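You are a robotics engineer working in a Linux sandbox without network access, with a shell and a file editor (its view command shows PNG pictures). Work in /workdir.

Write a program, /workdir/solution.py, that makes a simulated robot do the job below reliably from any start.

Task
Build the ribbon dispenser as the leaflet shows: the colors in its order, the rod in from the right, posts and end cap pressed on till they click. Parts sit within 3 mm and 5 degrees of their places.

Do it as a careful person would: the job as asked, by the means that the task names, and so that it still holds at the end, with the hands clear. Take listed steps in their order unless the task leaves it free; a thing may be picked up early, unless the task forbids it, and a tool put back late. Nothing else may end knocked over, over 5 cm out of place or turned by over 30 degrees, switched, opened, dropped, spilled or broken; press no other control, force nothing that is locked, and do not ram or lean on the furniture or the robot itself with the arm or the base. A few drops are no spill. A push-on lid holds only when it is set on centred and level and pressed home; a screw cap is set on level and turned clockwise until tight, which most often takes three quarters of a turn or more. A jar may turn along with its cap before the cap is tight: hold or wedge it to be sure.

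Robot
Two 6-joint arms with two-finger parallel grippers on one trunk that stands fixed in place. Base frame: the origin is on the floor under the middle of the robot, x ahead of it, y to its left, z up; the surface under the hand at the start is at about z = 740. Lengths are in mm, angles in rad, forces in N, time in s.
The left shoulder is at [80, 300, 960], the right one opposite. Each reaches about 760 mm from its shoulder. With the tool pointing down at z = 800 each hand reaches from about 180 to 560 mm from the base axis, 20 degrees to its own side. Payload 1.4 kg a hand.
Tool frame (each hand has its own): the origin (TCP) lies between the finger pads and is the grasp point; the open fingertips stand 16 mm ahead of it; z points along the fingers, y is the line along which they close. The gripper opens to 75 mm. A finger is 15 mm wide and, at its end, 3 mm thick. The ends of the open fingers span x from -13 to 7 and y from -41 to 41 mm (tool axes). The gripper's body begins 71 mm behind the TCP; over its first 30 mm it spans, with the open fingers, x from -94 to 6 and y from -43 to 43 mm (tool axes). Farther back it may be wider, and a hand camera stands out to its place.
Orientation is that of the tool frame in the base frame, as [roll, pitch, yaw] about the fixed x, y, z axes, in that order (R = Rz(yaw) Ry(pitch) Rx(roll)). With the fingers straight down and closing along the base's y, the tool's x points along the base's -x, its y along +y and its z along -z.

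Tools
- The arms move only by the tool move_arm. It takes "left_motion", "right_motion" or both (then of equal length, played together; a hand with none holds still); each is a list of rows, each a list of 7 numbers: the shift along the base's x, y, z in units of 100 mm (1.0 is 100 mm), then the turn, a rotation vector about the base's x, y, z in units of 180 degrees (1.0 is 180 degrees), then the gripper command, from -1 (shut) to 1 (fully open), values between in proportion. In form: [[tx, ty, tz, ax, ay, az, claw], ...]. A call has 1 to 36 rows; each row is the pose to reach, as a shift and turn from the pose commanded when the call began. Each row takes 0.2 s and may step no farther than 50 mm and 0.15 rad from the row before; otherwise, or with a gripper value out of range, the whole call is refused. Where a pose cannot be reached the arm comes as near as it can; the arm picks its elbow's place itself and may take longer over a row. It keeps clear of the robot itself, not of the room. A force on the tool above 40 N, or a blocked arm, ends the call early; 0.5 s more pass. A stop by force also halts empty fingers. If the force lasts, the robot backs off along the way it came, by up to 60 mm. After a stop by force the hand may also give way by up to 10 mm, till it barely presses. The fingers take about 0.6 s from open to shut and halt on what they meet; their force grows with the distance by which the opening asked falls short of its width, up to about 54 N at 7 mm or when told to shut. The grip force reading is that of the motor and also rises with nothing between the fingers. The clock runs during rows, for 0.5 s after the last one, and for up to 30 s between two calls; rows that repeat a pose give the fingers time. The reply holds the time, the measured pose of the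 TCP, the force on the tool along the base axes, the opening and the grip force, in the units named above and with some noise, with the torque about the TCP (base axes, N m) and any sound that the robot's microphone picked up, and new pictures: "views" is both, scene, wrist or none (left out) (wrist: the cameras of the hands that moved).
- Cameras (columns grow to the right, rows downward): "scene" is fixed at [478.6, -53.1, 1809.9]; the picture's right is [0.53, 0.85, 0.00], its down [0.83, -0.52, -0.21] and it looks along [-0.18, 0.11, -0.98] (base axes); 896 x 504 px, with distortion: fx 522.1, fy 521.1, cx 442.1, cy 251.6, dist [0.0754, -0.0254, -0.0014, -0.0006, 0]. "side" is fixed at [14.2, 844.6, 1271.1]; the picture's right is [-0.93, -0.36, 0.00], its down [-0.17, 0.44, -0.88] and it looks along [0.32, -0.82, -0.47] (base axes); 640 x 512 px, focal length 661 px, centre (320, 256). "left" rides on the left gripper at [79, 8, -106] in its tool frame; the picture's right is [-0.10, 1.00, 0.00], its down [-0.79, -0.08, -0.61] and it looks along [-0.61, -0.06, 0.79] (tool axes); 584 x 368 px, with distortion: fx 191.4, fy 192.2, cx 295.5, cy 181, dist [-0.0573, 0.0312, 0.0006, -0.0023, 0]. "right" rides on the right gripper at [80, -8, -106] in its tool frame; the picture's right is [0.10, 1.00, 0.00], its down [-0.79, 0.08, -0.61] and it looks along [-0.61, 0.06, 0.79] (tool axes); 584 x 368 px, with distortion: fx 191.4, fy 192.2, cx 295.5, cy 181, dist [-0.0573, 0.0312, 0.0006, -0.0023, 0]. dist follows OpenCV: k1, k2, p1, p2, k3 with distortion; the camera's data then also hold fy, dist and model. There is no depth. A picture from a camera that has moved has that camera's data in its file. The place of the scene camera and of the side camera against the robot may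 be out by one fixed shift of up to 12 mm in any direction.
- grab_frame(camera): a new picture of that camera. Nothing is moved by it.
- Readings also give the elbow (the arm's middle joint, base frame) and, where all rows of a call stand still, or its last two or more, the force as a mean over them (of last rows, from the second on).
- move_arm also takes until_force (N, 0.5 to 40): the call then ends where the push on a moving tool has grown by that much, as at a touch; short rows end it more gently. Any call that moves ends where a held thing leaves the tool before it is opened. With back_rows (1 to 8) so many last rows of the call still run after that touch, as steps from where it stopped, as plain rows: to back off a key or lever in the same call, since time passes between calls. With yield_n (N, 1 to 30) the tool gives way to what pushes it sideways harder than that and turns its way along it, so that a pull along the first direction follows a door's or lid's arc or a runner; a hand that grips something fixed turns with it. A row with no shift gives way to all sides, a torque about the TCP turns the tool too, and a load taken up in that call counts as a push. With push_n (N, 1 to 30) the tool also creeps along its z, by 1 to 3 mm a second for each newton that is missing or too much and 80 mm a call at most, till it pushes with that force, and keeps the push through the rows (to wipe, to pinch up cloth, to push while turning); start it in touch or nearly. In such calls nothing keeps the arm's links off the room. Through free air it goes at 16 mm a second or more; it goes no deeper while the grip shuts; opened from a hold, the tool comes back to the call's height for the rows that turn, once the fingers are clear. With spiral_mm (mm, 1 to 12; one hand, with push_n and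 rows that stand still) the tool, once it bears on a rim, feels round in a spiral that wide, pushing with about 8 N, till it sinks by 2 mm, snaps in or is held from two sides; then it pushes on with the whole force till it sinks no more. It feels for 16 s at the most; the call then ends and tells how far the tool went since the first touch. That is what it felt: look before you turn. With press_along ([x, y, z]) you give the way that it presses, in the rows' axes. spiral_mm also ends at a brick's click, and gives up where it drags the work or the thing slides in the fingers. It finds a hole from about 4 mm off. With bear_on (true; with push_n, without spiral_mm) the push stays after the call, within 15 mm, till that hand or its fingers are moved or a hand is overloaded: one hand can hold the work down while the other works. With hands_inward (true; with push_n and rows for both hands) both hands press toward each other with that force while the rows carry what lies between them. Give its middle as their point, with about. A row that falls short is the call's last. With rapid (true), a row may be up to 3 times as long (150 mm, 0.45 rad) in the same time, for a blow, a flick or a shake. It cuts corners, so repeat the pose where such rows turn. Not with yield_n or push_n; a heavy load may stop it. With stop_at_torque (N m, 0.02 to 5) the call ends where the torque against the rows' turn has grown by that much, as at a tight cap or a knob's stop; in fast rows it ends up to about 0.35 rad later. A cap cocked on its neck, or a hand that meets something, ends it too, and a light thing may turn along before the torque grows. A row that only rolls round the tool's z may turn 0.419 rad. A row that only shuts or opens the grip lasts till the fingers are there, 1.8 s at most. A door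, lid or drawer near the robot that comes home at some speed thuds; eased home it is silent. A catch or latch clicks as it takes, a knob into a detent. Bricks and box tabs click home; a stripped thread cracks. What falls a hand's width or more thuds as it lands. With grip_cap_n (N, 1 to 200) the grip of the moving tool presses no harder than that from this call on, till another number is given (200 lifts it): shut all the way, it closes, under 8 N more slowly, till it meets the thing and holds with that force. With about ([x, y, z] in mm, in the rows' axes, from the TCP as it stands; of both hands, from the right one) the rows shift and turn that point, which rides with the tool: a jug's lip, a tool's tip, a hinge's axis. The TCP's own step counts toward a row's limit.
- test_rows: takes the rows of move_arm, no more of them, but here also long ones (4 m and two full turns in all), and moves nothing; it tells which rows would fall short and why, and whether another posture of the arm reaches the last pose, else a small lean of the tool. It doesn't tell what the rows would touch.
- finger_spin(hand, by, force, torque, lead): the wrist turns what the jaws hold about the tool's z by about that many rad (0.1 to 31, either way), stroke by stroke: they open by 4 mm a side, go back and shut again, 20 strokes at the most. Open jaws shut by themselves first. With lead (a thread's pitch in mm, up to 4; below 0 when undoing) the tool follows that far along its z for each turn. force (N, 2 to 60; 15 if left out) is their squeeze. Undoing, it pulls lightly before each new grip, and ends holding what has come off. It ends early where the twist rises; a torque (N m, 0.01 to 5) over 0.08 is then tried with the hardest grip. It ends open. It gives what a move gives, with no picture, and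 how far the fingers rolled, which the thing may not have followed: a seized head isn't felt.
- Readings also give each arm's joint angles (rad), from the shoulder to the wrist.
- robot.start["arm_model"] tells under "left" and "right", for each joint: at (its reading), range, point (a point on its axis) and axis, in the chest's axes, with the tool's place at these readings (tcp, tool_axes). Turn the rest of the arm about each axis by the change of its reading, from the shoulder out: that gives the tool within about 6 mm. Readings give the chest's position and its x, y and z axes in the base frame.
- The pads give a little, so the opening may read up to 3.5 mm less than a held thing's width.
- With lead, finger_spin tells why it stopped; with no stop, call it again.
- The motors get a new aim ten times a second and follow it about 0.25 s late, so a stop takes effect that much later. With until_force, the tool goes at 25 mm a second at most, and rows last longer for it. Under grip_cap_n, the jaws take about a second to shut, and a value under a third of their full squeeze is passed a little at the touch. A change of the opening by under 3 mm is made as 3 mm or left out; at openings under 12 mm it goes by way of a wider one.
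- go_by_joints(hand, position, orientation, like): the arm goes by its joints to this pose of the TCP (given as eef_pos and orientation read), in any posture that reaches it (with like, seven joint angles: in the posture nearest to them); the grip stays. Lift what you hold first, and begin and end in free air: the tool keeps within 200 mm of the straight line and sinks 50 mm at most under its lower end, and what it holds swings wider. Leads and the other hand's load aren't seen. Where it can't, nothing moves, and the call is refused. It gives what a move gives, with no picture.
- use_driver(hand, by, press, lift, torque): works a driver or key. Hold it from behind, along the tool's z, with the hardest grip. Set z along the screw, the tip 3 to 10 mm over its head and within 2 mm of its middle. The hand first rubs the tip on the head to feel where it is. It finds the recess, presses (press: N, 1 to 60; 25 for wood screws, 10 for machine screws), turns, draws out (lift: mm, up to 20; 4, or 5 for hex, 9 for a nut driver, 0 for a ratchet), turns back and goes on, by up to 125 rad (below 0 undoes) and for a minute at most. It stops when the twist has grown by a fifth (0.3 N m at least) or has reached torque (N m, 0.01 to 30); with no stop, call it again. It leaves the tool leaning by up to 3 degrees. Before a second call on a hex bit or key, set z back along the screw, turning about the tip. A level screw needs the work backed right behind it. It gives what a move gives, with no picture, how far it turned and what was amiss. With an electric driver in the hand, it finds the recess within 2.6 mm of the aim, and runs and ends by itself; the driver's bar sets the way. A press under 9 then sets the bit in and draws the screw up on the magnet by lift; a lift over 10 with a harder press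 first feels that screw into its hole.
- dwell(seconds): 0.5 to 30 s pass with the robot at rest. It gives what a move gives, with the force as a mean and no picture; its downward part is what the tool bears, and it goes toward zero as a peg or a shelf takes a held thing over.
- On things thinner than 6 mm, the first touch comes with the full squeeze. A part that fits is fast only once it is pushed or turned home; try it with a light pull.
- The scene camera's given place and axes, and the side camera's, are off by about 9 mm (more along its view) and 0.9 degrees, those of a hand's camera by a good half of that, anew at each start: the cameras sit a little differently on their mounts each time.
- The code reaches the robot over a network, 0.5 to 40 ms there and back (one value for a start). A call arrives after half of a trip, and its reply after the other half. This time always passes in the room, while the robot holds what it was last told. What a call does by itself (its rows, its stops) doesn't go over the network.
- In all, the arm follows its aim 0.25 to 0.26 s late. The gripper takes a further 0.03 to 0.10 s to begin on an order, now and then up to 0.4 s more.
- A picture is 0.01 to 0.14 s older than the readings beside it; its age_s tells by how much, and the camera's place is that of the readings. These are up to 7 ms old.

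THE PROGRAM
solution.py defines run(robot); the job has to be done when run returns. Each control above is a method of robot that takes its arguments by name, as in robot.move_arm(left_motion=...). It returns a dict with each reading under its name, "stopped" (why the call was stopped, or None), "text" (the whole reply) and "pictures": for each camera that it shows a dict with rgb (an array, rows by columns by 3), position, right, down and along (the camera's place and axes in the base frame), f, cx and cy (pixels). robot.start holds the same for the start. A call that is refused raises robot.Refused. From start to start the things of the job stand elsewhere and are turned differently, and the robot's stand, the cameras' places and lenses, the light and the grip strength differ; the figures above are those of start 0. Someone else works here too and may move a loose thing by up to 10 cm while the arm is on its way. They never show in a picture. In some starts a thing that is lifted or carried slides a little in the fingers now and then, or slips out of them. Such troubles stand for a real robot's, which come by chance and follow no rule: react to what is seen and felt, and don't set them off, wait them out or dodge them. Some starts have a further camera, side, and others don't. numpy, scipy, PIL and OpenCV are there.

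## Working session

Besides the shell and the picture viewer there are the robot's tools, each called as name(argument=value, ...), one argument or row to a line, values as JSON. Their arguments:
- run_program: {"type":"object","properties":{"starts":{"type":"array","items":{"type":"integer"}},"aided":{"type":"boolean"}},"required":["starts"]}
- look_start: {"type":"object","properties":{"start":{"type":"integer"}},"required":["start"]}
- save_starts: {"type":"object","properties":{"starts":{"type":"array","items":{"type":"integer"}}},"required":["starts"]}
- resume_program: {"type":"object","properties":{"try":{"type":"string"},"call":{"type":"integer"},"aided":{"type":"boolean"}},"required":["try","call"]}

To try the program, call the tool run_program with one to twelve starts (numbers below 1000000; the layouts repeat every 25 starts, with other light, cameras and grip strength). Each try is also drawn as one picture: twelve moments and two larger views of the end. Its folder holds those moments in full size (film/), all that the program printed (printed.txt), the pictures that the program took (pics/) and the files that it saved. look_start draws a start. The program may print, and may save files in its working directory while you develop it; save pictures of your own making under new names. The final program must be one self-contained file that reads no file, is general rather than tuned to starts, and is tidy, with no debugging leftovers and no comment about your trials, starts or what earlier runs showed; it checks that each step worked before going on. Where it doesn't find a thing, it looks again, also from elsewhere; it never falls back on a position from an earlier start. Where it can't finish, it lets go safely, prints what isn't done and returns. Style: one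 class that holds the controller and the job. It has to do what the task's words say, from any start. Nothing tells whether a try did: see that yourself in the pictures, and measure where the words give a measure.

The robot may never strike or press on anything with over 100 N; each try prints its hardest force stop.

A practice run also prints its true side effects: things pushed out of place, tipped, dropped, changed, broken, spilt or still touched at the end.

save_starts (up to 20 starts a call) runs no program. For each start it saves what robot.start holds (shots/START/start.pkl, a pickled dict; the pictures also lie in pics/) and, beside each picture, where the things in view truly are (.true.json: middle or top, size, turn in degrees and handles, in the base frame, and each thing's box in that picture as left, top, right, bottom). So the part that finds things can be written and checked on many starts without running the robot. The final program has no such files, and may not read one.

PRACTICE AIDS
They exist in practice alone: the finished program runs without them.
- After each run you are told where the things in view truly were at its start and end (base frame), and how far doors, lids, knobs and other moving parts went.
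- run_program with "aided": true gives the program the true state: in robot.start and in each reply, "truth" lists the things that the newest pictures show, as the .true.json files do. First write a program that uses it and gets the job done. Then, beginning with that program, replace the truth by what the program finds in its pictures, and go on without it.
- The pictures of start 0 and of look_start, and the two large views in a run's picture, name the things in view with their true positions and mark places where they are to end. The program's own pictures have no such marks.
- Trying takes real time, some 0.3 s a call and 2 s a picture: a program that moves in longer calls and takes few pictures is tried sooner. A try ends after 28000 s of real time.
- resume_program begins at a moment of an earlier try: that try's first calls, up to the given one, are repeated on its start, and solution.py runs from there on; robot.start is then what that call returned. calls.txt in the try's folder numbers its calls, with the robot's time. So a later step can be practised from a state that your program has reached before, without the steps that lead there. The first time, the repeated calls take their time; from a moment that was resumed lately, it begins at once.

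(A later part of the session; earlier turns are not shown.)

```bash
cd /workdir && cat src/f_job.py xlib.py; cat mk.sh lg.sh off.py ed.py
```

```text
    def press(self, arm, seat):
        """Press the held part home with growing force until it clicks; the other hand holds against it if it holds the rod."""
        way, other = self.thrust(seat), self.other(arm)

        def push(force):
            self.push({arm: way * force} | ({other: -way * (force + 1.5)} if other.held else {}))

        for force in range(4, 33, 4):
            push(force)
            if seat.clicked:
                break
        push(0)

    # ------------------------------------------------------------ the job

    def site(self):
        """Where the base is to stand: facing the robot, near both arms, with room to be turned."""
        spots = grid(np.arange(self.edge + 65, 620, 4), np.arange(-160, 240, 4))
        cramp = np.maximum(np.hypot(*BASE_HALF) + 14 - self.ground(self.base).space(spots), 0)
        return flat((*spots[np.argmin(np.linalg.norm(spots - (390, 10), axis=1) + 12 * cramp)], TABLE), -np.pi / 2)

    def place_base(self):
        """Slide the base to its site, then turn it there, with new grips as the arms' reach asks for them."""
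        for _ in range(6):
            self.locate(self.base)
            site, now = self.site(), self.base.pose
            shift, turn = site[:3, 3] - now[:3, 3], wrap(yaw_of(site) - yaw_of(now))
            if np.linalg.norm(shift) < 25 and abs(turn) < 7 * DEG:
                return
            slide = [shifted(now, t * shift) for t in spaced(0, 1, 20 / np.linalg.norm(shift))[1:]] if np.linalg.norm(shift) > 10 else []
            swing = [(slide or [now])[-1] @ turned(EZ, angle) for angle in spaced(0, turn / DEG, 12)[1:]]
            ground, options = self.ground(self.base), []
            for arm in self.arms:
                costs = np.array([ground.costs(arm, pose @ self.base.grips, 35, 39) for pose in [now] + slide + swing])
                for hold, cost in zip(self.base.grips, costs.T):
                    steps = int(np.cumprod(np.isfinite(cost)).sum())
                    if steps > 1:
                        options.append((cost[:steps].mean() + cost[0] - steps, steps - 1, arm, hold))
            if not options:
                raise Halt("no hand can move the base")
            _, steps, arm, hold = min(options, key=lambda option: option[0])
            self.take(arm, self.base, hold, 35, 4)
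            for poses in (slide[:steps], swing[:max(steps - len(slide), 0)]):
                self.drag(arm, [pose @ hold for pose in poses])
            self.leave_base(arm)
            self.look(arm, self.base)
        raise Halt("the base could not be brought to face the robot")

    def drag(self, arm, frames):
        """Move a hand that holds the base through the frames, with the pull that the base's friction is felt to take."""
        last = arm.pose
        for M in frames + frames[-1:]:
            self.play({arm: self.lead(arm, self.line(arm, M, 10, last))})
            arm.load = -np.r_[self.reply[arm.name + "_contact_force"], self.reply[arm.name + "_torque"]] * (1, 1, 0, 0, 0, 1)
            last = M
            if np.linalg.norm(arm.load[:3]) > 22:
                raise Halt("the base sticks")
        if frames:
            self.relax(arm)

    def leave_base(self, arm):
        if arm.load.any():
            self.relax(arm)
        self.let_go(arm, 4, flat((*self.base.place[:2], TABLE), yaw_of(self.base.pose)))

    def lay_out(self):
        """The seats of the parts, in the leaflet's order."""
        self.seats = (
            [Seat("divider", self.dividers, (x, SLOT_Y, SLOT_FLOOR + DIVIDER_HALF[2]), (0.3, 0.5), -EZ, [BASE_TOP - SLOT_FLOOR]) for x in SLOT_X]
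            + [Seat(colour + " spool", [self.spools[colour]], (x, SLOT_Y, REST_Z), ((2, 0.4, 0.3), 1), -EZ, [47], drop=9.5)
               for colour, x in zip(self.order, BAY_X)]
            + [Seat("rod", [self.rod], (-1, SLOT_Y, REST_Z), ((1.5, 0.4, 0.2), 0.15), -EX, list(SLOT_X[::-1] + ROD_HALF + 1), 1.5, arms=["right"]),
               Seat("end cap", [self.cap], (-102, SLOT_Y, REST_Z), ((1.5, 0.5, 0.4), 0.5), EX, [14], 0.7, clicks=True, arms=["left"])]
            + [Seat("post", self.posts, (x, PEG_Y, BASE_TOP + POST_HALF), ((0.2, 0.2, 0.8), 0.5), -EZ, [PEG_TOP - BASE_TOP], clicks=True)
               for x in PEG_X]
            + [Seat("bar", [self.bar], (0, PEG_Y, BASE_TOP + POST_HALF + POST_SHOULDER + BAR_HALF[2]), (0.5, 0.5), -EZ, [10])])

    def back_rod(self, seat):
        """Hold the rod by its head, lightly pushed home, to take the push on the end cap."""
        arm, way = self.right, -self.thrust(seat)
        cost, turn = self.ground(self.rod).holds(arm, self.rod, [self.rod.pose], self.FREE_SPARE + 4, way)
        j = np.argmin(cost + 99 * self.rod.demerits)
        if np.isinf(cost[j]):
            raise Halt("the rod's head is out of reach")
        self.take(arm, self.rod, self.rod.turns[turn[j]] @ self.rod.grips[j], 2 * HEAD_R, self.FREE_SPARE + 4)
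        arm.seat = self.seats[self.seats.index(seat) - 1]
        self.push({arm: 3 * way})

    def delivery(self, arm, courses, spare, push=None):
        """Of some courses of frames for the held part, the one that the hand follows best: its number and the tool's last frame."""
        part, ground, width = arm.held, self.ground(), round(arm.width)
        tools = np.array(courses)[:, :, None] @ part.turns @ inv(part.local)
        cost = ground.costs(arm, tools.reshape(-1, 4, 4), width, min(width + spare, 75), push).reshape(tools.shape[:3]).mean(1)
        if np.isinf(cost.min()):
            raise Halt(f"the {part.name} is held awkwardly")
        k, turn = np.unravel_index(cost.argmin(), cost.shape)
        return k, tools[k, -1, turn]

    def fit(self, seat):
        """Bring a part to its seat, put it in, and see that it sits."""
        self.locate(self.base)
        arm = next((arm for arm in self.arms if arm.held in seat.parts and arm.name in seat.arms), None)
        if arm:
            part, engaged, planned = arm.held, False, self.delivery(arm, [self.course(seat)], self.FREE_SPARE, self.thrust(seat))[1]
        else:
            spare = [part for part in seat.parts if all(part is not other.part for other in self.seats)]
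            part = min(spare, key=lambda part: (part.lost, np.linalg.norm(part.place - apply(self.base.pose, seat.local[:3, 3]))))
            arm, hold, width, planned = self.prepare(part, seat)
            engaged = self.engaged(part, seat)
            self.take(arm, part, hold, width, self.FREE_SPARE if engaged else self.PICK_SPARE)
        if not engaged:
            seat.clicked, on_base = False, inv(self.base.pose) @ planned
            self.rise(arm)
            self.travel(arm, self.carry(arm, planned, self.course(seat)[0]))
            self.look(arm, self.base, part)
            if np.linalg.norm((self.base.pose @ on_base - planned)[:3, 3]) > 20:
                raise Halt("the base has been moved")
            if not seat.way[2]:
                self.glide(arm, self.carry(arm, planned, self.course(seat)[0]), 10)
        if part is self.cap:
            self.back_rod(seat)
        self.insert(arm, seat, planned)
        if seat.clicks:
            self.press(arm, seat)
        self.let_go(arm, self.FREE_SPARE, seat=seat)
        if (other := self.other(arm)).held:
            self.push({other: np.zeros(3)})
            self.let_go(other, self.FREE_SPARE, seat=other.seat)
        self.study(self.shoot(arm.camera), arm.camera, [self.base, part])
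        self.locate(part)
        shift, turn = self.misfit(part, seat)
        if shift > 2.5 + np.max(seat.rattle[0]) or turn > 6 or seat.clicks and not seat.clicked:
            raise Halt(f"the {part.name} does not sit right")
        seat.part = part

    def inspect(self):
        """Look at the dispenser from both sides. Gives the seats whose parts do not sit well within the tolerance."""
        self.locate(self.base)
        for seat in self.seats:
            self.belief.loosen(seat.part, seat.part.play(*seat.rattle, self.base.pose @ seat.local))
        for arm in self.arms:
            if self.view(apply(self.base.pose, (-50 * arm.side, SLOT_Y, 82)), [arm]):
                self.look(arm, self.base, *(seat.part for seat in self.seats))
        return [seat for seat in self.seats if np.any(np.greater(self.misfit(seat.part, seat), (1.8, 3.5)))]

    def adjust(self, seat):
        """Take a part where it sits and ease it to the middle of its play."""
        part, options = seat.part, []
        self.locate(part)
        ground = self.ground(part, *self.spools.values())
        halfway = shifted(part.pose, (apply(self.base.pose, seat.local[:3, 3]) - part.place) / 2)
        for arm in self.arms:
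            cost, turn = ground.holds(arm, part, [halfway], self.FREE_SPARE)
            j = np.argmin(cost + part.demerits)
            options.append((cost[j] + part.demerits[j], arm, inv(part.pose) @ halfway @ part.turns[turn[j]] @ part.grips[j], part.widths[j]))
        cost, arm, hold, width = min(options, key=lambda option: option[0])
        if np.isinf(cost):
            raise Halt(f"the {part.name} is out of reach")
        self.take(arm, part, hold, width, self.FREE_SPARE)
        arm.seat = seat
        self.home_in(arm, self.carry(arm, arm.pose, self.base.pose @ seat.local), (1.5, 0.7, 2.5))
        self.let_go(arm, self.FREE_SPARE, seat=seat)

    def recover(self, keep):
        """After a mishap: get the hands into free air, and put down what they still hold, unless they are to `keep` it."""
        for arm in self.arms:
            part, seat = arm.held, arm.seat
            if part and arm.width < 1.5:
                arm.held, arm.seat, part.lost = None, None, True
                self.belief.put(part, part.pose)
            elif part is self.base:
                self.leave_base(arm)
            elif seat and (seat.part or seat.clicked):
                self.relax(arm)
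                self.let_go(arm, self.FREE_SPARE, seat=seat)
            elif seat:
                out = max(seat.gates[0] + 15 - self.offset(part, seat)[0], 0) * self.base.pose[:3, :3] @ -seat.way
                self.relax(arm)
                self.glide(arm, shifted(arm.pose, out), 8, False)
                arm.seat = None
            if arm.astray:
                self.glide(arm, shifted(self.above(arm, arm.pose, self.ground()), 15 * EZ), 10, False)
                self.jump(arm, arm.q)
        for arm in self.arms:
            if arm.held and not keep:
                self.rise(arm)
                rests = self.ground().rests(arm.held, self.spots())
                k, M = self.delivery(arm, rests[:, None], self.PICK_SPARE)
                self.set_down(arm, M, rests[k])

    def attempt(self, step, *arguments):
        """Do a step, trying again after each mishap; a part that is being fitted stays in the hand every other time."""
        for tries in range(7):
            try:
                self.recover(step == self.fit and tries % 2)
                return step(*arguments)
            except Halt as mishap:
                trouble = mishap
        raise trouble

    def build(self):
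        for arm in self.arms:
            self.jump(arm, arm.readings_for(self.parking(arm)))
        self.survey()
        self.lay_out()
        self.assemble()

    def assemble(self):
        if not any(seat.part for seat in self.seats):
            self.attempt(self.place_base)
        for seat in self.seats:
            if not seat.part:
                if self.rod in seat.parts:
                    for post, peg in zip(self.posts, self.seats[-3:-1]):
                        self.attempt(self.prepare, post, peg)
                self.attempt(self.fit, seat)
        for _ in range(3):
            loose = self.attempt(self.inspect)
            for seat in loose:
                if seat.part is not self.cap:
                    self.attempt(self.adjust, seat)
            if not loose:
                break
        for arm in self.arms:
            self.park(arm)


import pickle,time,traceback,os,glob,sys,builtins
np.set_printoptions(precision=1,suppress=True,linewidth=170)
LOG=open('log.txt','w')
def say(*a): print(*a,file=LOG,flush=True)
def d6(d): return np.r_[d[:3],d[3:]/DEG]
def overlay(pic,E,k=2):
    im=cv2.resize(pic.rgb[...,::-1].astype(np.uint8),None,fx=k,fy=k,interpolation=cv2.INTER_CUBIC)
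    o,s=E.match(np.zeros(len(E.pixel)),1.0)
    for p,ss in zip(E.pixel,s):
        q=(p+.5)*k-.5
        cv2.circle(im,tuple(np.round(q*16).astype(int)),14,(0,255,0) if ss>.5 else (0,200,255) if ss>.15 else (0,0,255),-1,cv2.LINE_AA,4)
    return im
class Spy:
    def __init__(s,r): s.r=r;s.start=r.start;s.n=0;s.note(r.start.get('truth') or []);s.Refused=r.Refused
    def note(s,T):
        old=s.__dict__.setdefault('seen',{})
        for t in T:
            c=np.array(t['centre']);L=old.setdefault(t['name'],[])
            if not any(np.abs(c-p).max()<1.5 for p in L):
                if s.n>12 and 'divider' not in t['name']: say('        truth',t['name'],c.astype(int).tolist(),t['yaw'],t['tilt'])
                L.append(c)
    def __getattr__(s,name):
        def call(**k):
            r=getattr(s.r,name)(**k);s.n+=1
            if r.get('truth'): s.note(r['truth'])
            odd=[l for l in r['text'].split('\n') if name!='grab_frame' and not l.startswith(('left_','right_','time_s','chest','left joints','right joints','truth')) and l.strip()]
            if odd: say('   !',s.n,' | '.join(odd)[:300])
            return r
        return call
def nm(o):
    if isinstance(o,(Body,Seat)): return o.name
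    if isinstance(o,np.ndarray) and o.shape==(4,4):
        return '<%d %d %d|yaw %d lean %d side %d>'%(*o[:3,3],np.arctan2(-o[0,1],o[1,1])/DEG,np.arctan2(-o[2,0],-o[2,2])/DEG,np.arcsin(np.clip(o[2,1],-1,1))/DEG)
    if isinstance(o,(float,np.floating)): return '%.1f'%o
    if isinstance(o,(tuple,list)): return '('+' '.join(map(nm,o[:6]))+')'
    if isinstance(o,np.ndarray) and o.size>6 or isinstance(o,(Picture,dict)): return '.'
    return str(o)
SC=[]
def spy_see(f):
    def g(self,picture,camera,bodies,scene,*a,**k):
        r=f(self,picture,camera,bodies,scene,*a,**k)
        if r[1]>=FEW_EDGES and 'limit' not in k: SC.append(f'{bodies[0].name[:4]}{r[0]*10:.0f}')
        return r
    return g
Belief.see=spy_see(Belief.see)
class X(Builder):
    shots=0
    def shoot(s,camera):
        s.shots+=1;s.pic=(super().shoot(camera),camera);return s.pic[0]
    def dump(s,picture,camera):
        sc=s.scene();E=Edges(picture,camera.pose,[b for b in sc if b.state is not None and b not in s.arms and b is not s.leaflet]+list(s.left.fingers),sc);E.search(3)
        cv2.imwrite(f'v{s.shots:03d}.jpg',overlay(picture,E))
    def study(s,picture,camera,focus=()):
        SC.clear();r=super().study(picture,camera,focus);s.dump(picture,camera)
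        say(f'    v{s.shots} {camera.name[0]} [{",".join(p.name[:4] for p in focus)}]',' '.join(SC),'MISSED '+r[0].name if r else '');return r
    def merit(s,picture,camera,part,share,count):
        r=super().merit(picture,camera,part,share,count);s.merits.append((round(r),round(share*10),round(count)));return r
    merits=[]
    def find(s,picture,camera,part,*a):
        t=time.process_time();r=super().find(picture,camera,part,*a);s.dump(picture,camera)
        say(f'    v{s.shots} find',part.name,r,part.place,'z',part.pose[:3,2].round(2).tolist(),'x',part.pose[:3,0].round(2).tolist(),'%.1fs'%(time.process_time()-t),sorted(set(s.merits))[::-1][:3],[round(v) for v in a if v<1e4]);s.merits.clear();return r
    def offset(s,part,seat):
        r=super().offset(part,seat)
        if part.parent in s.arms and sys._getframe(1).f_code.co_name=='insert' and getattr(s,'lastoff',0)!=r[0]: s.lastoff=r[0];say('      off %.1f'%r[0],r[1],'F',np.array(s.reply[part.parent.name+'_contact_force']))
        return r
    def misfit(s,part,seat):
        if sys._getframe(1).f_code.co_name=='engaged': return super().misfit(part,seat)
        H=s.base.pose@seat.local;G=part.nearest(H,part.pose);Rb=s.base.pose[:3,:3]
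        say('    misfit',seat.name,Rb.T@(part.place-H[:3,3]),Rb.T@rotvec(part.pose[:3,:3]@G[:3,:3].T)/DEG,'doubt',d6(s.belief.doubt(part,s.base)))
        return super().misfit(part,seat)
    def grip(s,arm,o):
        super().grip(arm,o)
        if o==0: say('    shut',arm.width,s.reply[arm.name+'_grip_force'])
    def play(s,aims,**k):
        super().play(aims,**k)
        if sys._getframe(1).f_code.co_name in('push','drag'): say('      ',[(a.name[0],a.place.round(1).tolist(),s.reply[a.name+'_contact_force'],s.reply[a.name+'_torque']) for a in aims])
    def attempt(s,step,*a):
        r=s.robot;s.robot=None;pic=s.__dict__.pop('pic',None)
        pickle.dump((s.__dict__|{'reply':None},r.n),open(f'state{r.n:04d}.pkl','wb'));s.robot=r
        return super().attempt(step,*a)
def traced(name):
    f=getattr(X,name)
    def g(s,*a,**k):
        t=time.process_time()
        if name not in('plan','misfit','site','vantage'): say(f'{s.robot.n} {s.reply["time_s"]:.0f}s {name}',*map(nm,a))
        try: r=f(s,*a,**k)
        except Halt as e:
            if name in('fit','place_base','recover','prepare','inspect','adjust'): say('HALT',e)
            raise
        if name in('plan','misfit','site','vantage'): say(f'  {name} ->',nm(r),'%.1fs'%(time.process_time()-t))
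        return r
    setattr(X,name,g)
for n in 'fit inspect adjust place_base prepare take set_down insert press park plan site vantage'.split(): traced(n)
def run(robot):
    import types
    m=types.ModuleType(__name__);m.__dict__.update(globals());sys.modules[__name__]=m
    if robot.start['time_s']>0:
        x=X.__new__(X);src=open('/workdir/resume.txt').read().strip();d,n=pickle.load(open(src,'rb'));x.__dict__.update(d);x.robot=Spy(robot);x.robot.n=n;x.reply=robot.start
        say('resumed',src)
        for p in x.parts:
            f={'base':base,'divider':divider,'rod':rod,'end cap':cap,'post':post,'bar':bar}.get(p.name) or (p.name.endswith(' spool') and (lambda:spool(p.name.split()[0])))
            if f: p.__dict__.update({k:v for k,v in vars(f()).items() if k not in('parent','local','state','lost','sure') and (k not in vars(p) or k not in ('seen',))})
        for p in x.parts[1:3]: p.level=True
        for b in x.parts+[x.trunk,x.leaflet]+[b for a in x.arms for b in [a,a.camera]+a.fingers]: b.__dict__.setdefault('glare',0)
        for a in x.arms: a.__dict__.update({k:v for k,v in vars(Arm(a.name,a.side)).items() if k not in vars(a)})
        old=[s.part for s in x.seats];x.lay_out()
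        for s,p in zip(x.seats,old): s.part=p
    else: x=X(Spy(robot))
    try:
        if robot.start['time_s']>0: x.assemble()
        else: x.build()
    except Exception: say(traceback.format_exc()[-900:]);print(traceback.format_exc()[-150:])
    [s.part and x.misfit(s.part,s) for s in x.seats];say('END',sum(bool(s.part) for s in x.seats),x.shots,'pictures, cpu',time.process_time())
#!/bin/sh
cat src/*.py xlib.py $1 > solution.py && python3 -c "import ast;ast.parse(open('solution.py').read())"
#!/bin/sh
# compact log: lg.sh run [from-pattern] [lines]
cut -c1-${W:-150} runs/$1/log.txt | awk -v p="$2" 'p==""||$0~p{f=1} f' | grep -v '^    v[0-9]* [lrs] \[' | grep -v '^       \[' | grep -v "${X:-truth}" | grep -v ' prepare \| vantage -> ([0-9]\|park \| shut ' | sed 's/ doubt.*//; s/ F \[.*//; s/yaw //g; s/lean //g; s/side //g' | head -${3:-200}
"""offline: load a state pickle with the current code"""
import sys,types,pickle,os,glob,time
code=''.join(open(f).read() for f in sorted(glob.glob('/workdir/src/*.py')))
m=types.ModuleType('<run_path>');exec(compile(code,'all.py','exec'),m.__dict__);sys.modules['<run_path>']=m
open('/workdir/all.py','w').write(code)
globals().update({k:v for k,v in m.__dict__.items() if not k.startswith('__')})
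np.set_printoptions(precision=2,suppress=True,linewidth=170)
def nm(o):
    return '<%d %d %d|yaw %d lean %d side %d>'%(*o[:3,3],np.arctan2(-o[0,1],o[1,1])/DEG,np.arctan2(-o[2,0],-o[2,2])/DEG,np.arcsin(np.clip(o[2,1],-1,1))/DEG)
def load(path):
    x=Builder.__new__(Builder);d,n=pickle.load(open(path,'rb'));x.__dict__.update(d)
    for p in x.parts:
        f={'base':base,'divider':divider,'rod':rod,'end cap':cap,'post':post,'bar':bar}.get(p.name) or (p.name.endswith(' spool') and (lambda:spool(p.name.split()[0])))
        if f: p.__dict__.update({k:v for k,v in vars(f()).items() if k not in('parent','local','state','lost','sure')})
    for p in x.parts[1:3]: p.level=True
    for b in x.parts+[x.trunk,x.leaflet]+[b for a in x.arms for b in [a,a.camera]+a.fingers]: b.__dict__.setdefault('glare',0)
    for a in x.arms: a.__dict__.update({k:v for k,v in vars(Arm(a.name,a.side)).items() if k not in vars(a)})
    old=[s.part for s in x.seats];x.lay_out()
    for s,p in zip(x.seats,old): s.part=p
    return x
import json
def pic(path):
    d=json.load(open(path+'.json'));d['rgb']=cv2.imread(path+'.png')[...,::-1];return Picture(d)
def nominal_mount(run,arm):
    """camera pose in the read tool frame"""
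    import glob
    d=pickle.load(open('/workdir/shots/%d/start.pkl'%int(run.split('start')[1]),'rb'))
    T=frame(d[arm.name+'_eef_pos'],Rotation.from_euler('xyz',d[arm.name+'_orientation']).as_matrix())
    return inv(T)@Picture(d['pictures'][arm.name]).pose
def pose_arm(x,run,arm,p):
    x.belief.moved(arm,joints(arm.side,p.pose@inv(nominal_mount(run,arm))))
def d6(d): return np.r_[d[:3],d[3:]/DEG]
def overlay(x,pic,camera,out,k=2):
    sc=x.scene();E=Edges(pic,camera.pose,[b for b in sc if b.state is not None and b not in x.arms and b is not x.leaflet],sc);E.search(3)
    im=cv2.resize(pic.rgb[...,::-1].astype(np.uint8),None,fx=k,fy=k,interpolation=cv2.INTER_CUBIC)
    o,s=E.match(np.zeros(len(E.pixel)),1.0)
    for p,ss in zip(E.pixel,s):
        q=(p+.5)*k-.5
        cv2.circle(im,tuple(np.round(q*16).astype(int)),14,(0,255,0) if ss>.5 else (0,200,255) if ss>.15 else (0,0,255),-1,cv2.LINE_AA,4)
    cv2.imwrite(out,im)
def sub(f,a,b):
    f='/workdir/'+(f if '.' in f else f'src/{f}.py')
    s=open(f).read(); assert s.count(a)==1,(f,a[:60],s.count(a)); open(f,'w').write(s.replace(a,b))
def between(f,a,b,new):
    f='/workdir/'+(f if '.' in f else f'src/{f}.py')
    s=open(f).read(); assert s.count(a)==1,(f,a,s.count(a)); i=s.index(a); j=s.index(b,i+1) if b else len(s); open(f,'w').write(s[:i]+new+s[j:])
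```

```bash
cd /workdir && cat t22.py && ./mk.sh && ls runs | tail -5 && ls runs/018_start8/pics | head -5 && ls runs/018_start8/pics | wc -l
```

```text
from off import *
run='018_start8';x=load(f'runs/{run}/state0222.pkl');a=x.right
# rod on the table, true pose
print([l for l in os.listdir(f'runs/{run}/pics') if 'true' in l][:3])
for n,arm in (('348_right',x.right),('353_left',x.left)):
    p=pic(f'runs/{run}/pics/{n}');pose_arm(x,run,arm,p);arm.set_width(38);o=x.other(arm);x.belief.moved(o,o.readings_for(x.parking(o)))
    x.belief.see(p,arm.camera,x.parts[:3],x.scene())
    x.belief.put(x.rod,flat((265,-193,740),95*DEG)@x.rod.stances[0]);x.belief.loosen(x.rod,x.rod.play((5,5,.3),(.3,.3,5)))
    print(x.belief.see(p,arm.camera,[x.rod],x.scene()),x.rod.place,yaw_of(x.rod.pose)/DEG)
    overlay(x,p,arm.camera,f'tmp/{n}.png')
016_start23
017_start23
018_start17
018_start8
019_start17
000_left.json
000_left.png
000_right.json
000_right.png
000_scene.json
138
```

View /workdir/tmp/a.png

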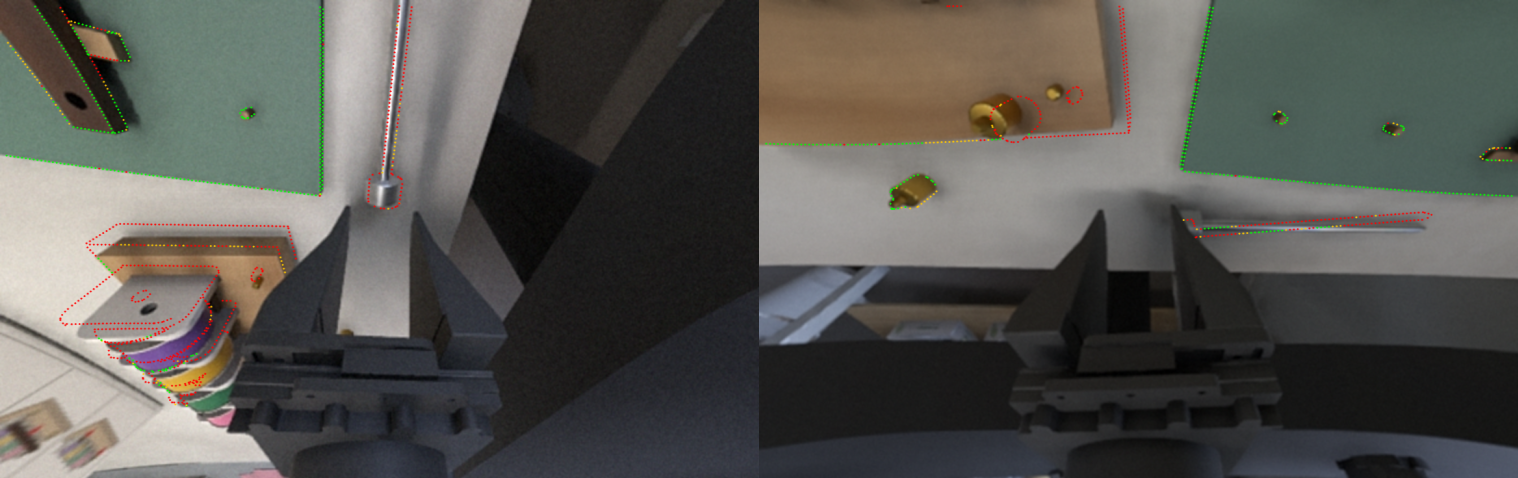

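```bash
cd /workdir && rm -f tmp/a.png && python3 -c "
import cv2,numpy as np
a=cv2.imread('runs/018_start8/pics/348_right.png');b=cv2.imread('runs/018_start8/pics/353_left.png')
A=cv2.resize(a[0:175,260:340],None,fx=5,fy=5,interpolation=cv2.INTER_CUBIC)
B=cv2.resize(b[140:210,310:530],None,fx=5,fy=5,interpolation=cv2.INTER_CUBIC)
C=np.zeros((875,1500,3),np.uint8);C[:,:400]=A;C[:350,400:]=B
cv2.imwrite('tmp/a.png',C)
print(a[60,290:315,1]);print(a[146,280:312,1]);print(b[165:185,450,1])
"; ls runs/018_start8/pics | grep png | tr '\n' ' '
```

```text
[158 160 163 155 152 150 151 140 122 113 135 228 255 216 124  86  77  88
 114 137 144 142 140 142 141]
[111 121 127 125 126 121 122 121 131 146 167 200 228 227 184 138 104  83
  73  67  63  59  59  62  66  82  98 107 108 106 106 108]
[107  95  90  89  87  90  93  91  89  96 134 166 139 106 109 114 116 117
 118 120]
000_left.png 000_right.png 000_scene.png 000_side.png 003_scene.png 006_right.png 008_right.png 011_left.png 015_left.png 018_left.png 046_left.png 050_left.png 063_left.png 066_left.png 072_left.png 074_left.png 081_left.png 084_left.png 090_left.png 092_left.png 095_left.png 101_left.png 104_left.png 110_left.png 112_left.png 118_left.png 121_left.png 127_left.png 129_left.png 135_left.png 139_left.png 145_left.png 147_left.png 152_left.png 155_left.png 160_left.png 162_left.png 169_left.png 171_left.png 177_left.png 179_left.png 187_left.png 189_left.png 197_left.png 199_left.png 209_left.png 212_left.png 217_left.png 219_left.png 226_left.png 228_right.png 230_right.png 237_right.png 242_right.png 244_right.png 247_right.png 252_right.png 256_right.png 260_right.png 265_right.png 268_right.png 270_right.png 344_right.png 348_right.png 353_left.png 359_left.png 362_right.png 366_left.png 372_left.png 
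```

View /workdir/tmp/a.png

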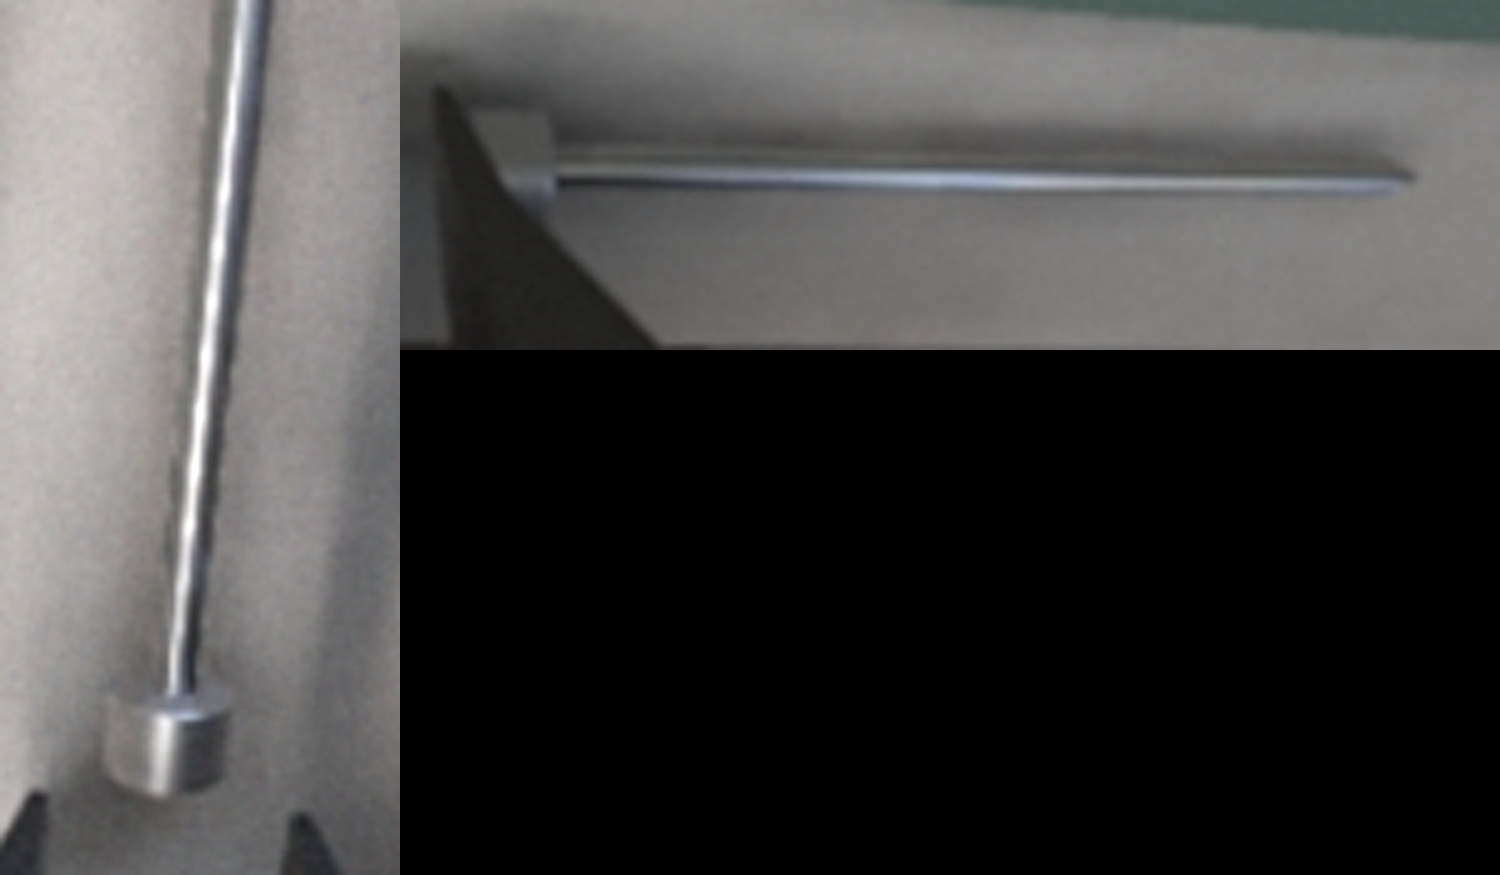

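run_program(
  starts=[8,17,1,4],
  aided=true,
)

```text
start 8: the program ran to its end; ended at 550 s after 325 calls; force stops 0; side effects: none; picture: runs/020_start8/film.png
truly, at the start (base frame, mm): dispenser base middle [360.0, 51.0, 758.0], turned 89.0 degrees; white divider middle [291.0, 472.0, 779.0], turned -85.0 degrees; white divider middle [296.0, 426.0, 779.0], turned -85.0 degrees; white divider middle [300.0, 380.0, 779.0], turned -85.0 degrees; white divider middle [304.0, 334.0, 779.0], turned -85.0 degrees; white divider middle [309.0, 289.0, 779.0], turned -85.0 degrees; pink ribbon spool middle [419.0, 359.0, 776.0], turned 5.0 degrees; green ribbon spool middle [425.0, 296.0, 776.0], turned 5.0 degrees; yellow ribbon spool middle [406.0, 487.0, 776.0], turned 5.0 degrees; purple ribbon spool middle [412.0, 423.0, 776.0], turned 5.0 degrees; spool rod middle [479.0, -227.0, 764.0], turned 177.0 degrees; dark guide bar middle [414.0, -222.0, 760.0], turned -93.0 degrees; rod end cap middle [334.0, -293.0, 759.0], turned -3.0 degrees; brass guide post middle [310.0, -131.0, 756.0], turned -23.0 degrees; brass guide post middle [327.0, -238.0, 756.0], turned -147.0 degrees; spool board middle [355.0, 386.0, 750.0], turned -85.0 degrees
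truly, at the end (base frame, mm): dispenser base middle [388.0, 59.0, 758.0], turned -87.0 degrees; white divider middle [412.0, -24.0, 785.0], turned -87.0 degrees; white divider middle [409.0, 18.0, 785.0], turned -87.0 degrees; white divider middle [407.0, 60.0, 785.0], turned -87.0 degrees; white divider middle [405.0, 102.0, 785.0], turned -87.0 degrees; white divider middle [403.0, 143.0, 785.0], turned -87.0 degrees; pink ribbon spool middle [404.0, 122.0, 794.0], turned 3.0 degrees; green ribbon spool middle [407.0, 82.0, 794.0], turned 3.0 degrees; yellow ribbon spool middle [409.0, 41.0, 794.0], turned -177.0 degrees; purple ribbon spool middle [410.0, -2.0, 794.0], turned 3.0 degrees; spool rod middle [407.0, 59.0, 794.0], turned -177.0 degrees; dark guide bar middle [414.0, -222.0, 760.0], turned -93.0 degrees; rod end cap middle [402.0, 160.0, 794.0], turned -177.0 degrees; brass guide post middle [336.0, 112.0, 781.0], turned -112.0 degrees; brass guide post middle [336.0, 140.0, 781.0], turned 137.0 degrees; spool board middle [355.0, 387.0, 750.0], turned -85.0 degrees
on.py", line 1654, in plan
    raise Halt(f"no hand can bring the {part.name} to its place")
<run_path>.Halt: no hand can bring the post to its place

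start 17: the program ran to its end; ended at 359 s after 229 calls; force stops 0; side effects: none; picture: runs/020_start17/film.png
truly, at the start (base frame, mm): dispenser base middle [563.0, 12.0, 758.0], turned -7.0 degrees; white divider middle [486.0, 416.0, 779.0], turned -99.0 degrees; white divider middle [479.0, 370.0, 779.0], turned -99.0 degrees; white divider middle [471.0, 325.0, 779.0], turned -99.0 degrees; white divider middle [464.0, 279.0, 779.0], turned -99.0 degrees; white divider middle [456.0, 234.0, 779.0], turned -99.0 degrees; pink ribbon spool middle [580.0, 274.0, 776.0], turned -9.0 degrees; green ribbon spool middle [570.0, 211.0, 776.0], turned -9.0 degrees; yellow ribbon spool middle [601.0, 401.0, 776.0], turned -9.0 degrees; purple ribbon spool middle [591.0, 337.0, 776.0], turned -9.0 degrees; spool rod middle [627.0, -227.0, 764.0], turned -157.0 degrees; dark guide bar middle [567.0, -251.0, 760.0], turned -67.0 degrees; rod end cap middle [526.0, -350.0, 759.0], turned 23.0 degrees; brass guide post middle [482.0, -249.0, 756.0], turned -42.0 degrees; brass guide post middle [534.0, -282.0, 756.0], turned -161.0 degrees; rod board middle [562.0, -253.0, 752.0], turned -67.0 degrees
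truly, at the end (base frame, mm): dispenser base middle [455.0, 4.0, 758.0], turned -89.0 degrees; white divider middle [476.0, -80.0, 785.0], turned -89.0 degrees; white divider middle [476.0, -38.0, 785.0], turned -89.0 degrees; white divider middle [475.0, 2.0, 785.0], turned -89.0 degrees; white divider middle [474.0, 46.0, 785.0], turned -89.0 degrees; white divider middle [474.0, 88.0, 785.0], turned -90.0 degrees; pink ribbon spool middle [474.0, 66.0, 794.0], turned -179.0 degrees; green ribbon spool middle [474.0, 23.0, 794.0], turned 1.0 degrees; yellow ribbon spool middle [475.0, -19.0, 794.0], turned 1.0 degrees; purple ribbon spool middle [476.0, -59.0, 794.0], turned -179.0 degrees; spool rod middle [627.0, -227.0, 764.0], turned -157.0 degrees; dark guide bar middle [566.0, -252.0, 760.0], turned -68.0 degrees; rod end cap middle [526.0, -350.0, 759.0], turned 23.0 degrees; brass guide post middle [540.0, -186.0, 780.0], turned 172.0 degrees; brass guide post middle [534.0, -280.0, 756.0], turned 108.0 degrees; rod board middle [562.0, -253.0, 752.0], turned -67.0 degrees
ion.py", line 1654, in plan
    raise Halt(f"no hand can bring the {part.name} to its place")
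<run_path>.Halt: no hand can bring the rod to its place

start 1: the program ran to its end; ended at 377 s after 263 calls; force stops 0; side effects: none; picture: runs/020_start1/film.png
truly, at the start (base frame, mm): dispenser base middle [548.0, -12.0, 758.0], turned -163.0 degrees; white divider middle [446.0, 401.0, 779.0], turned -91.0 degrees; white divider middle [445.0, 355.0, 779.0], turned -91.0 degrees; white divider middle [444.0, 309.0, 779.0], turned -91.0 degrees; white divider middle [443.0, 263.0, 779.0], turned -91.0 degrees; white divider middle [443.0, 217.0, 779.0], turned -91.0 degrees; pink ribbon spool middle [559.0, 275.0, 776.0], turned -1.0 degrees; green ribbon spool middle [558.0, 211.0, 776.0], turned -1.0 degrees; yellow ribbon spool middle [562.0, 403.0, 776.0], turned -1.0 degrees; purple ribbon spool middle [561.0, 339.0, 776.0], turned -1.0 degrees; spool rod middle [626.0, -281.0, 764.0], turned -174.0 degrees; dark guide bar middle [561.0, -287.0, 760.0], turned -84.0 degrees; rod end cap middle [493.0, -369.0, 759.0], turned 6.0 degrees; brass guide post middle [446.0, -214.0, 756.0], turned -104.0 degrees; brass guide post middle [473.0, -289.0, 756.0], turned -121.0 degrees; rod board middle [556.0, -288.0, 752.0], turned -84.0 degrees
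truly, at the end (base frame, mm): dispenser base middle [456.0, 14.0, 758.0], turned -86.0 degrees; white divider middle [479.0, -29.0, 785.0], turned -86.0 degrees; white divider middle [476.0, 15.0, 785.0], turned -87.0 degrees; white divider middle [572.0, 129.0, 771.0], turned -120.0 degrees; white divider middle [473.0, 57.0, 785.0], turned -87.0 degrees; white divider middle [470.0, 99.0, 785.0], turned -87.0 degrees; pink ribbon spool middle [559.0, 275.0, 776.0], turned -1.0 degrees; green ribbon spool middle [558.0, 211.0, 776.0], turned -1.0 degrees; yellow ribbon spool middle [562.0, 403.0, 776.0], turned -1.0 degrees; purple ribbon spool middle [560.0, 339.0, 776.0], turned -1.0 degrees; spool rod middle [626.0, -281.0, 764.0], turned -174.0 degrees; dark guide bar middle [561.0, -287.0, 760.0], turned -84.0 degrees; rod end cap middle [493.0, -369.0, 759.0], turned 6.0 degrees; brass guide post middle [446.0, -214.0, 756.0], turned -104.0 degrees; brass guide post middle [473.0, -289.0, 756.0], turned -121.0 degrees; spool board middle [499.0, 308.0, 750.0], turned -91.0 degrees
^^^^
  File "solution.py", line 1430, in look
    raise Halt(f"the {part.name} is not where it was")
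<run_path>.Halt: the divider is not where it was

start 4: the program ran to its end; ended at 28 s after 11 calls; force stops 0; side effects: none; picture: runs/020_start4/film.png
truly, at the start (base frame, mm): dispenser base middle [495.0, 178.0, 758.0], turned 101.0 degrees; white divider middle [363.0, 549.0, 779.0], turned -87.0 degrees; white divider middle [365.0, 503.0, 779.0], turned -87.0 degrees; white divider middle [367.0, 457.0, 779.0], turned -87.0 degrees; white divider middle [370.0, 411.0, 779.0], turned -87.0 degrees; white divider middle [372.0, 365.0, 779.0], turned -87.0 degrees; pink ribbon spool middle [485.0, 431.0, 776.0], turned 3.0 degrees; green ribbon spool middle [488.0, 367.0, 776.0], turned 3.0 degrees; yellow ribbon spool middle [478.0, 559.0, 776.0], turned 3.0 degrees; purple ribbon spool middle [482.0, 495.0, 776.0], turned 3.0 degrees; spool rod middle [521.0, -125.0, 764.0], turned -161.0 degrees; dark guide bar middle [459.0, -145.0, 760.0], turned -71.0 degrees; rod end cap middle [412.0, -241.0, 759.0], turned 19.0 degrees; brass guide post middle [381.0, -80.0, 756.0], turned -52.0 degrees; brass guide post middle [387.0, -147.0, 756.0], turned 155.0 degrees; rod board middle [454.0, -147.0, 752.0], turned -71.0 degrees
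truly, at the end (base frame, mm): dispenser base middle [495.0, 178.0, 758.0], turned 101.0 degrees; white divider middle [363.0, 549.0, 779.0], turned -87.0 degrees; white divider middle [365.0, 503.0, 779.0], turned -87.0 degrees; white divider middle [367.0, 457.0, 779.0], turned -87.0 degrees; white divider middle [370.0, 411.0, 779.0], turned -87.0 degrees; white divider middle [372.0, 365.0, 779.0], turned -87.0 degrees; pink ribbon spool middle [485.0, 431.0, 776.0], turned 3.0 degrees; green ribbon spool middle [488.0, 367.0, 776.0], turned 3.0 degrees; yellow ribbon spool middle [478.0, 559.0, 776.0], turned 3.0 degrees; purple ribbon spool middle [482.0, 495.0, 776.0], turned 3.0 degrees; spool rod middle [521.0, -125.0, 764.0], turned -161.0 degrees; dark guide bar middle [459.0, -145.0, 760.0], turned -71.0 degrees; rod end cap middle [412.0, -241.0, 759.0], turned 19.0 degrees; brass guide post middle [381.0, -80.0, 756.0], turned -52.0 degrees; brass guide post middle [387.0, -147.0, 756.0], turned 155.0 degrees; spool board middle [422.0, 460.0, 750.0], turned -87.0 degrees

  File "solution.py", line 1210, in play
    raise Halt(self.reply["stopped"] or "a pose was out of reach")
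<run_path>.Halt: a pose was out of reach
```

```bash
cd /workdir && cat runs/020_start4/log.txt | cut -c1-260 | tail -32; echo; ./lg.sh 020_start17 "fit purple" 90 | tail -70
```

```text
    v3 r [base] base5 base6 spoo1 spoo1 spoo8 divi3 gree5 pink3 
  vantage -> (2.7 <375 447 891|yaw 0 lean 14 side 0>) 0.0s
   ! 9 stops so far: 1
    v4 find spool board True [423.2 457.7 740. ] z [0.0, -0.0, 1.0] x [0.05, -1.0, -0.0] 1.1s [(460, 8, 843), (155, 8, 260)] [205, 30]
    v4 l [spoo] base8 spoo8 spoo8 rod 9 divi6 divi8 divi10 divi9 divi8 gree7 pink8 purp6 yell7 
  vantage -> (2.7 <434 261 850|yaw -59 lean 14 side 0>) 0.0s
10 26s park right
   ! 11 right hand out of reach, approached as far as the arm can: row 1 (row 1: the arm is stretched; short by 29.0 mm and 0.087 rad) | stops so far: 1
^^^^^
  File "solution.py", line 1470, in view
    self.travel(arm, M, 75)
    ~~~~~~~~~~~^^^^^^^^^^^^
  File "solution.py", line 1315, in travel
    self.park(self.other(arm))
    ~~~~~~~~~^^^^^^^^^^^^^^^^^
  File "solution.py", line 2058, in g
    try: r=f(s,*a,**k)
           ~^^^^^^^^^^
  File "solution.py", line 1333, in park
    self.follow(arm, path + list(np.linspace(path[-1], arm.readings_for(M), 8)[1:]))
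    ~~~~~~~~~~~^^^^^^^^^^^^^^^^^^^^^^^^^^^^^^^^^^^^^^^^^^^^^^^^^^^^^^^^^^^^^^^^^^^^^
  File "solution.py", line 1223, in follow
    self.play({arm: self.lead(arm, path + path[-1:])})
    ~~~~~~~~~^^^^^^^^^^^^^^^^^^^^^^^^^^^^^^^^^^^^^^^^^
  File "solution.py", line 2047, in play
    super().play(aims,**k)
    ~~~~~~~~~~~~^^^^^^^^^^
  File "solution.py", line 1210, in play
    raise Halt(self.reply["stopped"] or "a pose was out of reach")
<run_path>.Halt: a pose was out of reach

END 0 4 pictures, cpu 12.039893597

      off 50.6 [0.8 0.4 0. ]
      off 48.8 [-3.3  0.6  0. ]
      off 50.0 [ 1.  -1.8  0. ]
      off 49.8 [ 0.9 -1.   0. ]
      off 37.1 [ 2.6 -0.6  0. ]
    misfit purple spool [-0.5  0.3 -0.1] [-0.   0.   0.1]
    v49 find post False [ 530.1 -283.8  755.8] z [-0.95, -0.3, 0.0] x [-0.0, -0.0, -1.0] 0.5s [(21, 9, 28), (20, 9, 27), (19, 9, 26)] [28, 30]
  plan -> (right <-7 0 4|180 -40 0> 16 <396 88 785|165 -40 0> None) 0.7s
    v50 find post True [ 477.9 -251.   755.9] z [0.65, -0.76, 0.0] x [-0.01, -0.01, -1.0] 0.6s [(24, 9, 30), (24, 9, 29), (22, 9, 30)] [4]
  plan -> (right <-11 0 0|0 69 0> 16 <527 -185 780|-14 59 0> <537 -187 779|0 -180 0>) 0.5s
218 335s take right post <-11 0 0|0 69 0> 16
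223 348s set_down right <527 -185 780|-14 59 0> <537 -187 779|0 -180 0>
    v53 find post False [ 537.1 -188.1  779.9] z [-0.01, 0.0, 1.0] x [0.96, -0.26, 0.01] 0.1s [(21, 8, 31)] [32, 30]
  plan -> (right <-2 -1 4|29 19 0> 16 <401 -82 785|15 20 0> None) 0.0s
229 359s fit rod
HALT no hand can bring the rod to its place
HALT no hand can bring the rod to its place
229 359s fit rod
HALT no hand can bring the rod to its place
HALT no hand can bring the rod to its place
229 359s fit rod
HALT no hand can bring the rod to its place
HALT no hand can bring the rod to its place
229 359s fit rod
HALT no hand can bring the rod to its place
HALT no hand can bring the rod to its place
229 359s fit rod
HALT no hand can bring the rod to its place
HALT no hand can bring the rod to its place
229 359s fit rod
HALT no hand can bring the rod to its place
HALT no hand can bring the rod to its place
229 359s fit rod
HALT no hand can bring the rod to its place
HALT no hand can bring the rod to its place
,*a)
           ~~~~~~~~~~~~~~~^^^^^^^^^
  File "solution.py", line 1944, in attempt
    raise trouble
  File "solution.py", line 1941, in attempt
    return step(*arguments)
  File "solution.py", line 2058, in g
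    try: r=f(s,*a,**k)
           ~^^^^^^^^^^
  File "solution.py", line 1853, in fit
    arm, hold, width, planned = self.prepare(part, seat)
                                ~~~~~~~~~~~~^^^^^^^^^^^^
  File "solution.py", line 2058, in g
    try: r=f(s,*a,**k)
           ~^^^^^^^^^^
  File "solution.py", line 1661, in prepare
    arm, hold, width, end, rest = self.plan(part, seat)
                                  ~~~~~~~~~^^^^^^^^^^^^
  File "solution.py", line 2058, in g
    try: r=f(s,*a,**k)
           ~^^^^^^^^^^
  File "solution.py", line 1654, in plan
    raise Halt(f"no hand can bring the {part.name} to its place")
<run_path>.Halt: no hand can bring the rod to its place

    misfit divider [ 0.1  0.2 -0.4] [-0.  -0.2  0. ]
    misfit divider [-0.1  0.1 -0.5] [ 0.2 -0.   0.2]
    misfit divider [1.1 0.4 0.9] [0.  1.8 0.1]
    misfit divider [0.8 0.2 1. ] [0.5 1.4 0.2]
    misfit divider [-0.1  0.3 -0.4] [-0.  -0.1  0. ]
    misfit pink spool [ 0.7  0.1 -0.3] [ 0.  -0.6 -0.3]
    misfit green spool [ 1.8 -0.7 -0.1] [ 0.  -0.8  0.3]
    misfit yellow spool [ 2.9 -0.   0.1] [ 0.  -0.9 -1.1]
    misfit purple spool [-0.5  0.3 -0.1] [-0.   0.   0.1]
END 9 53 pictures, cpu 29.932647201
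```

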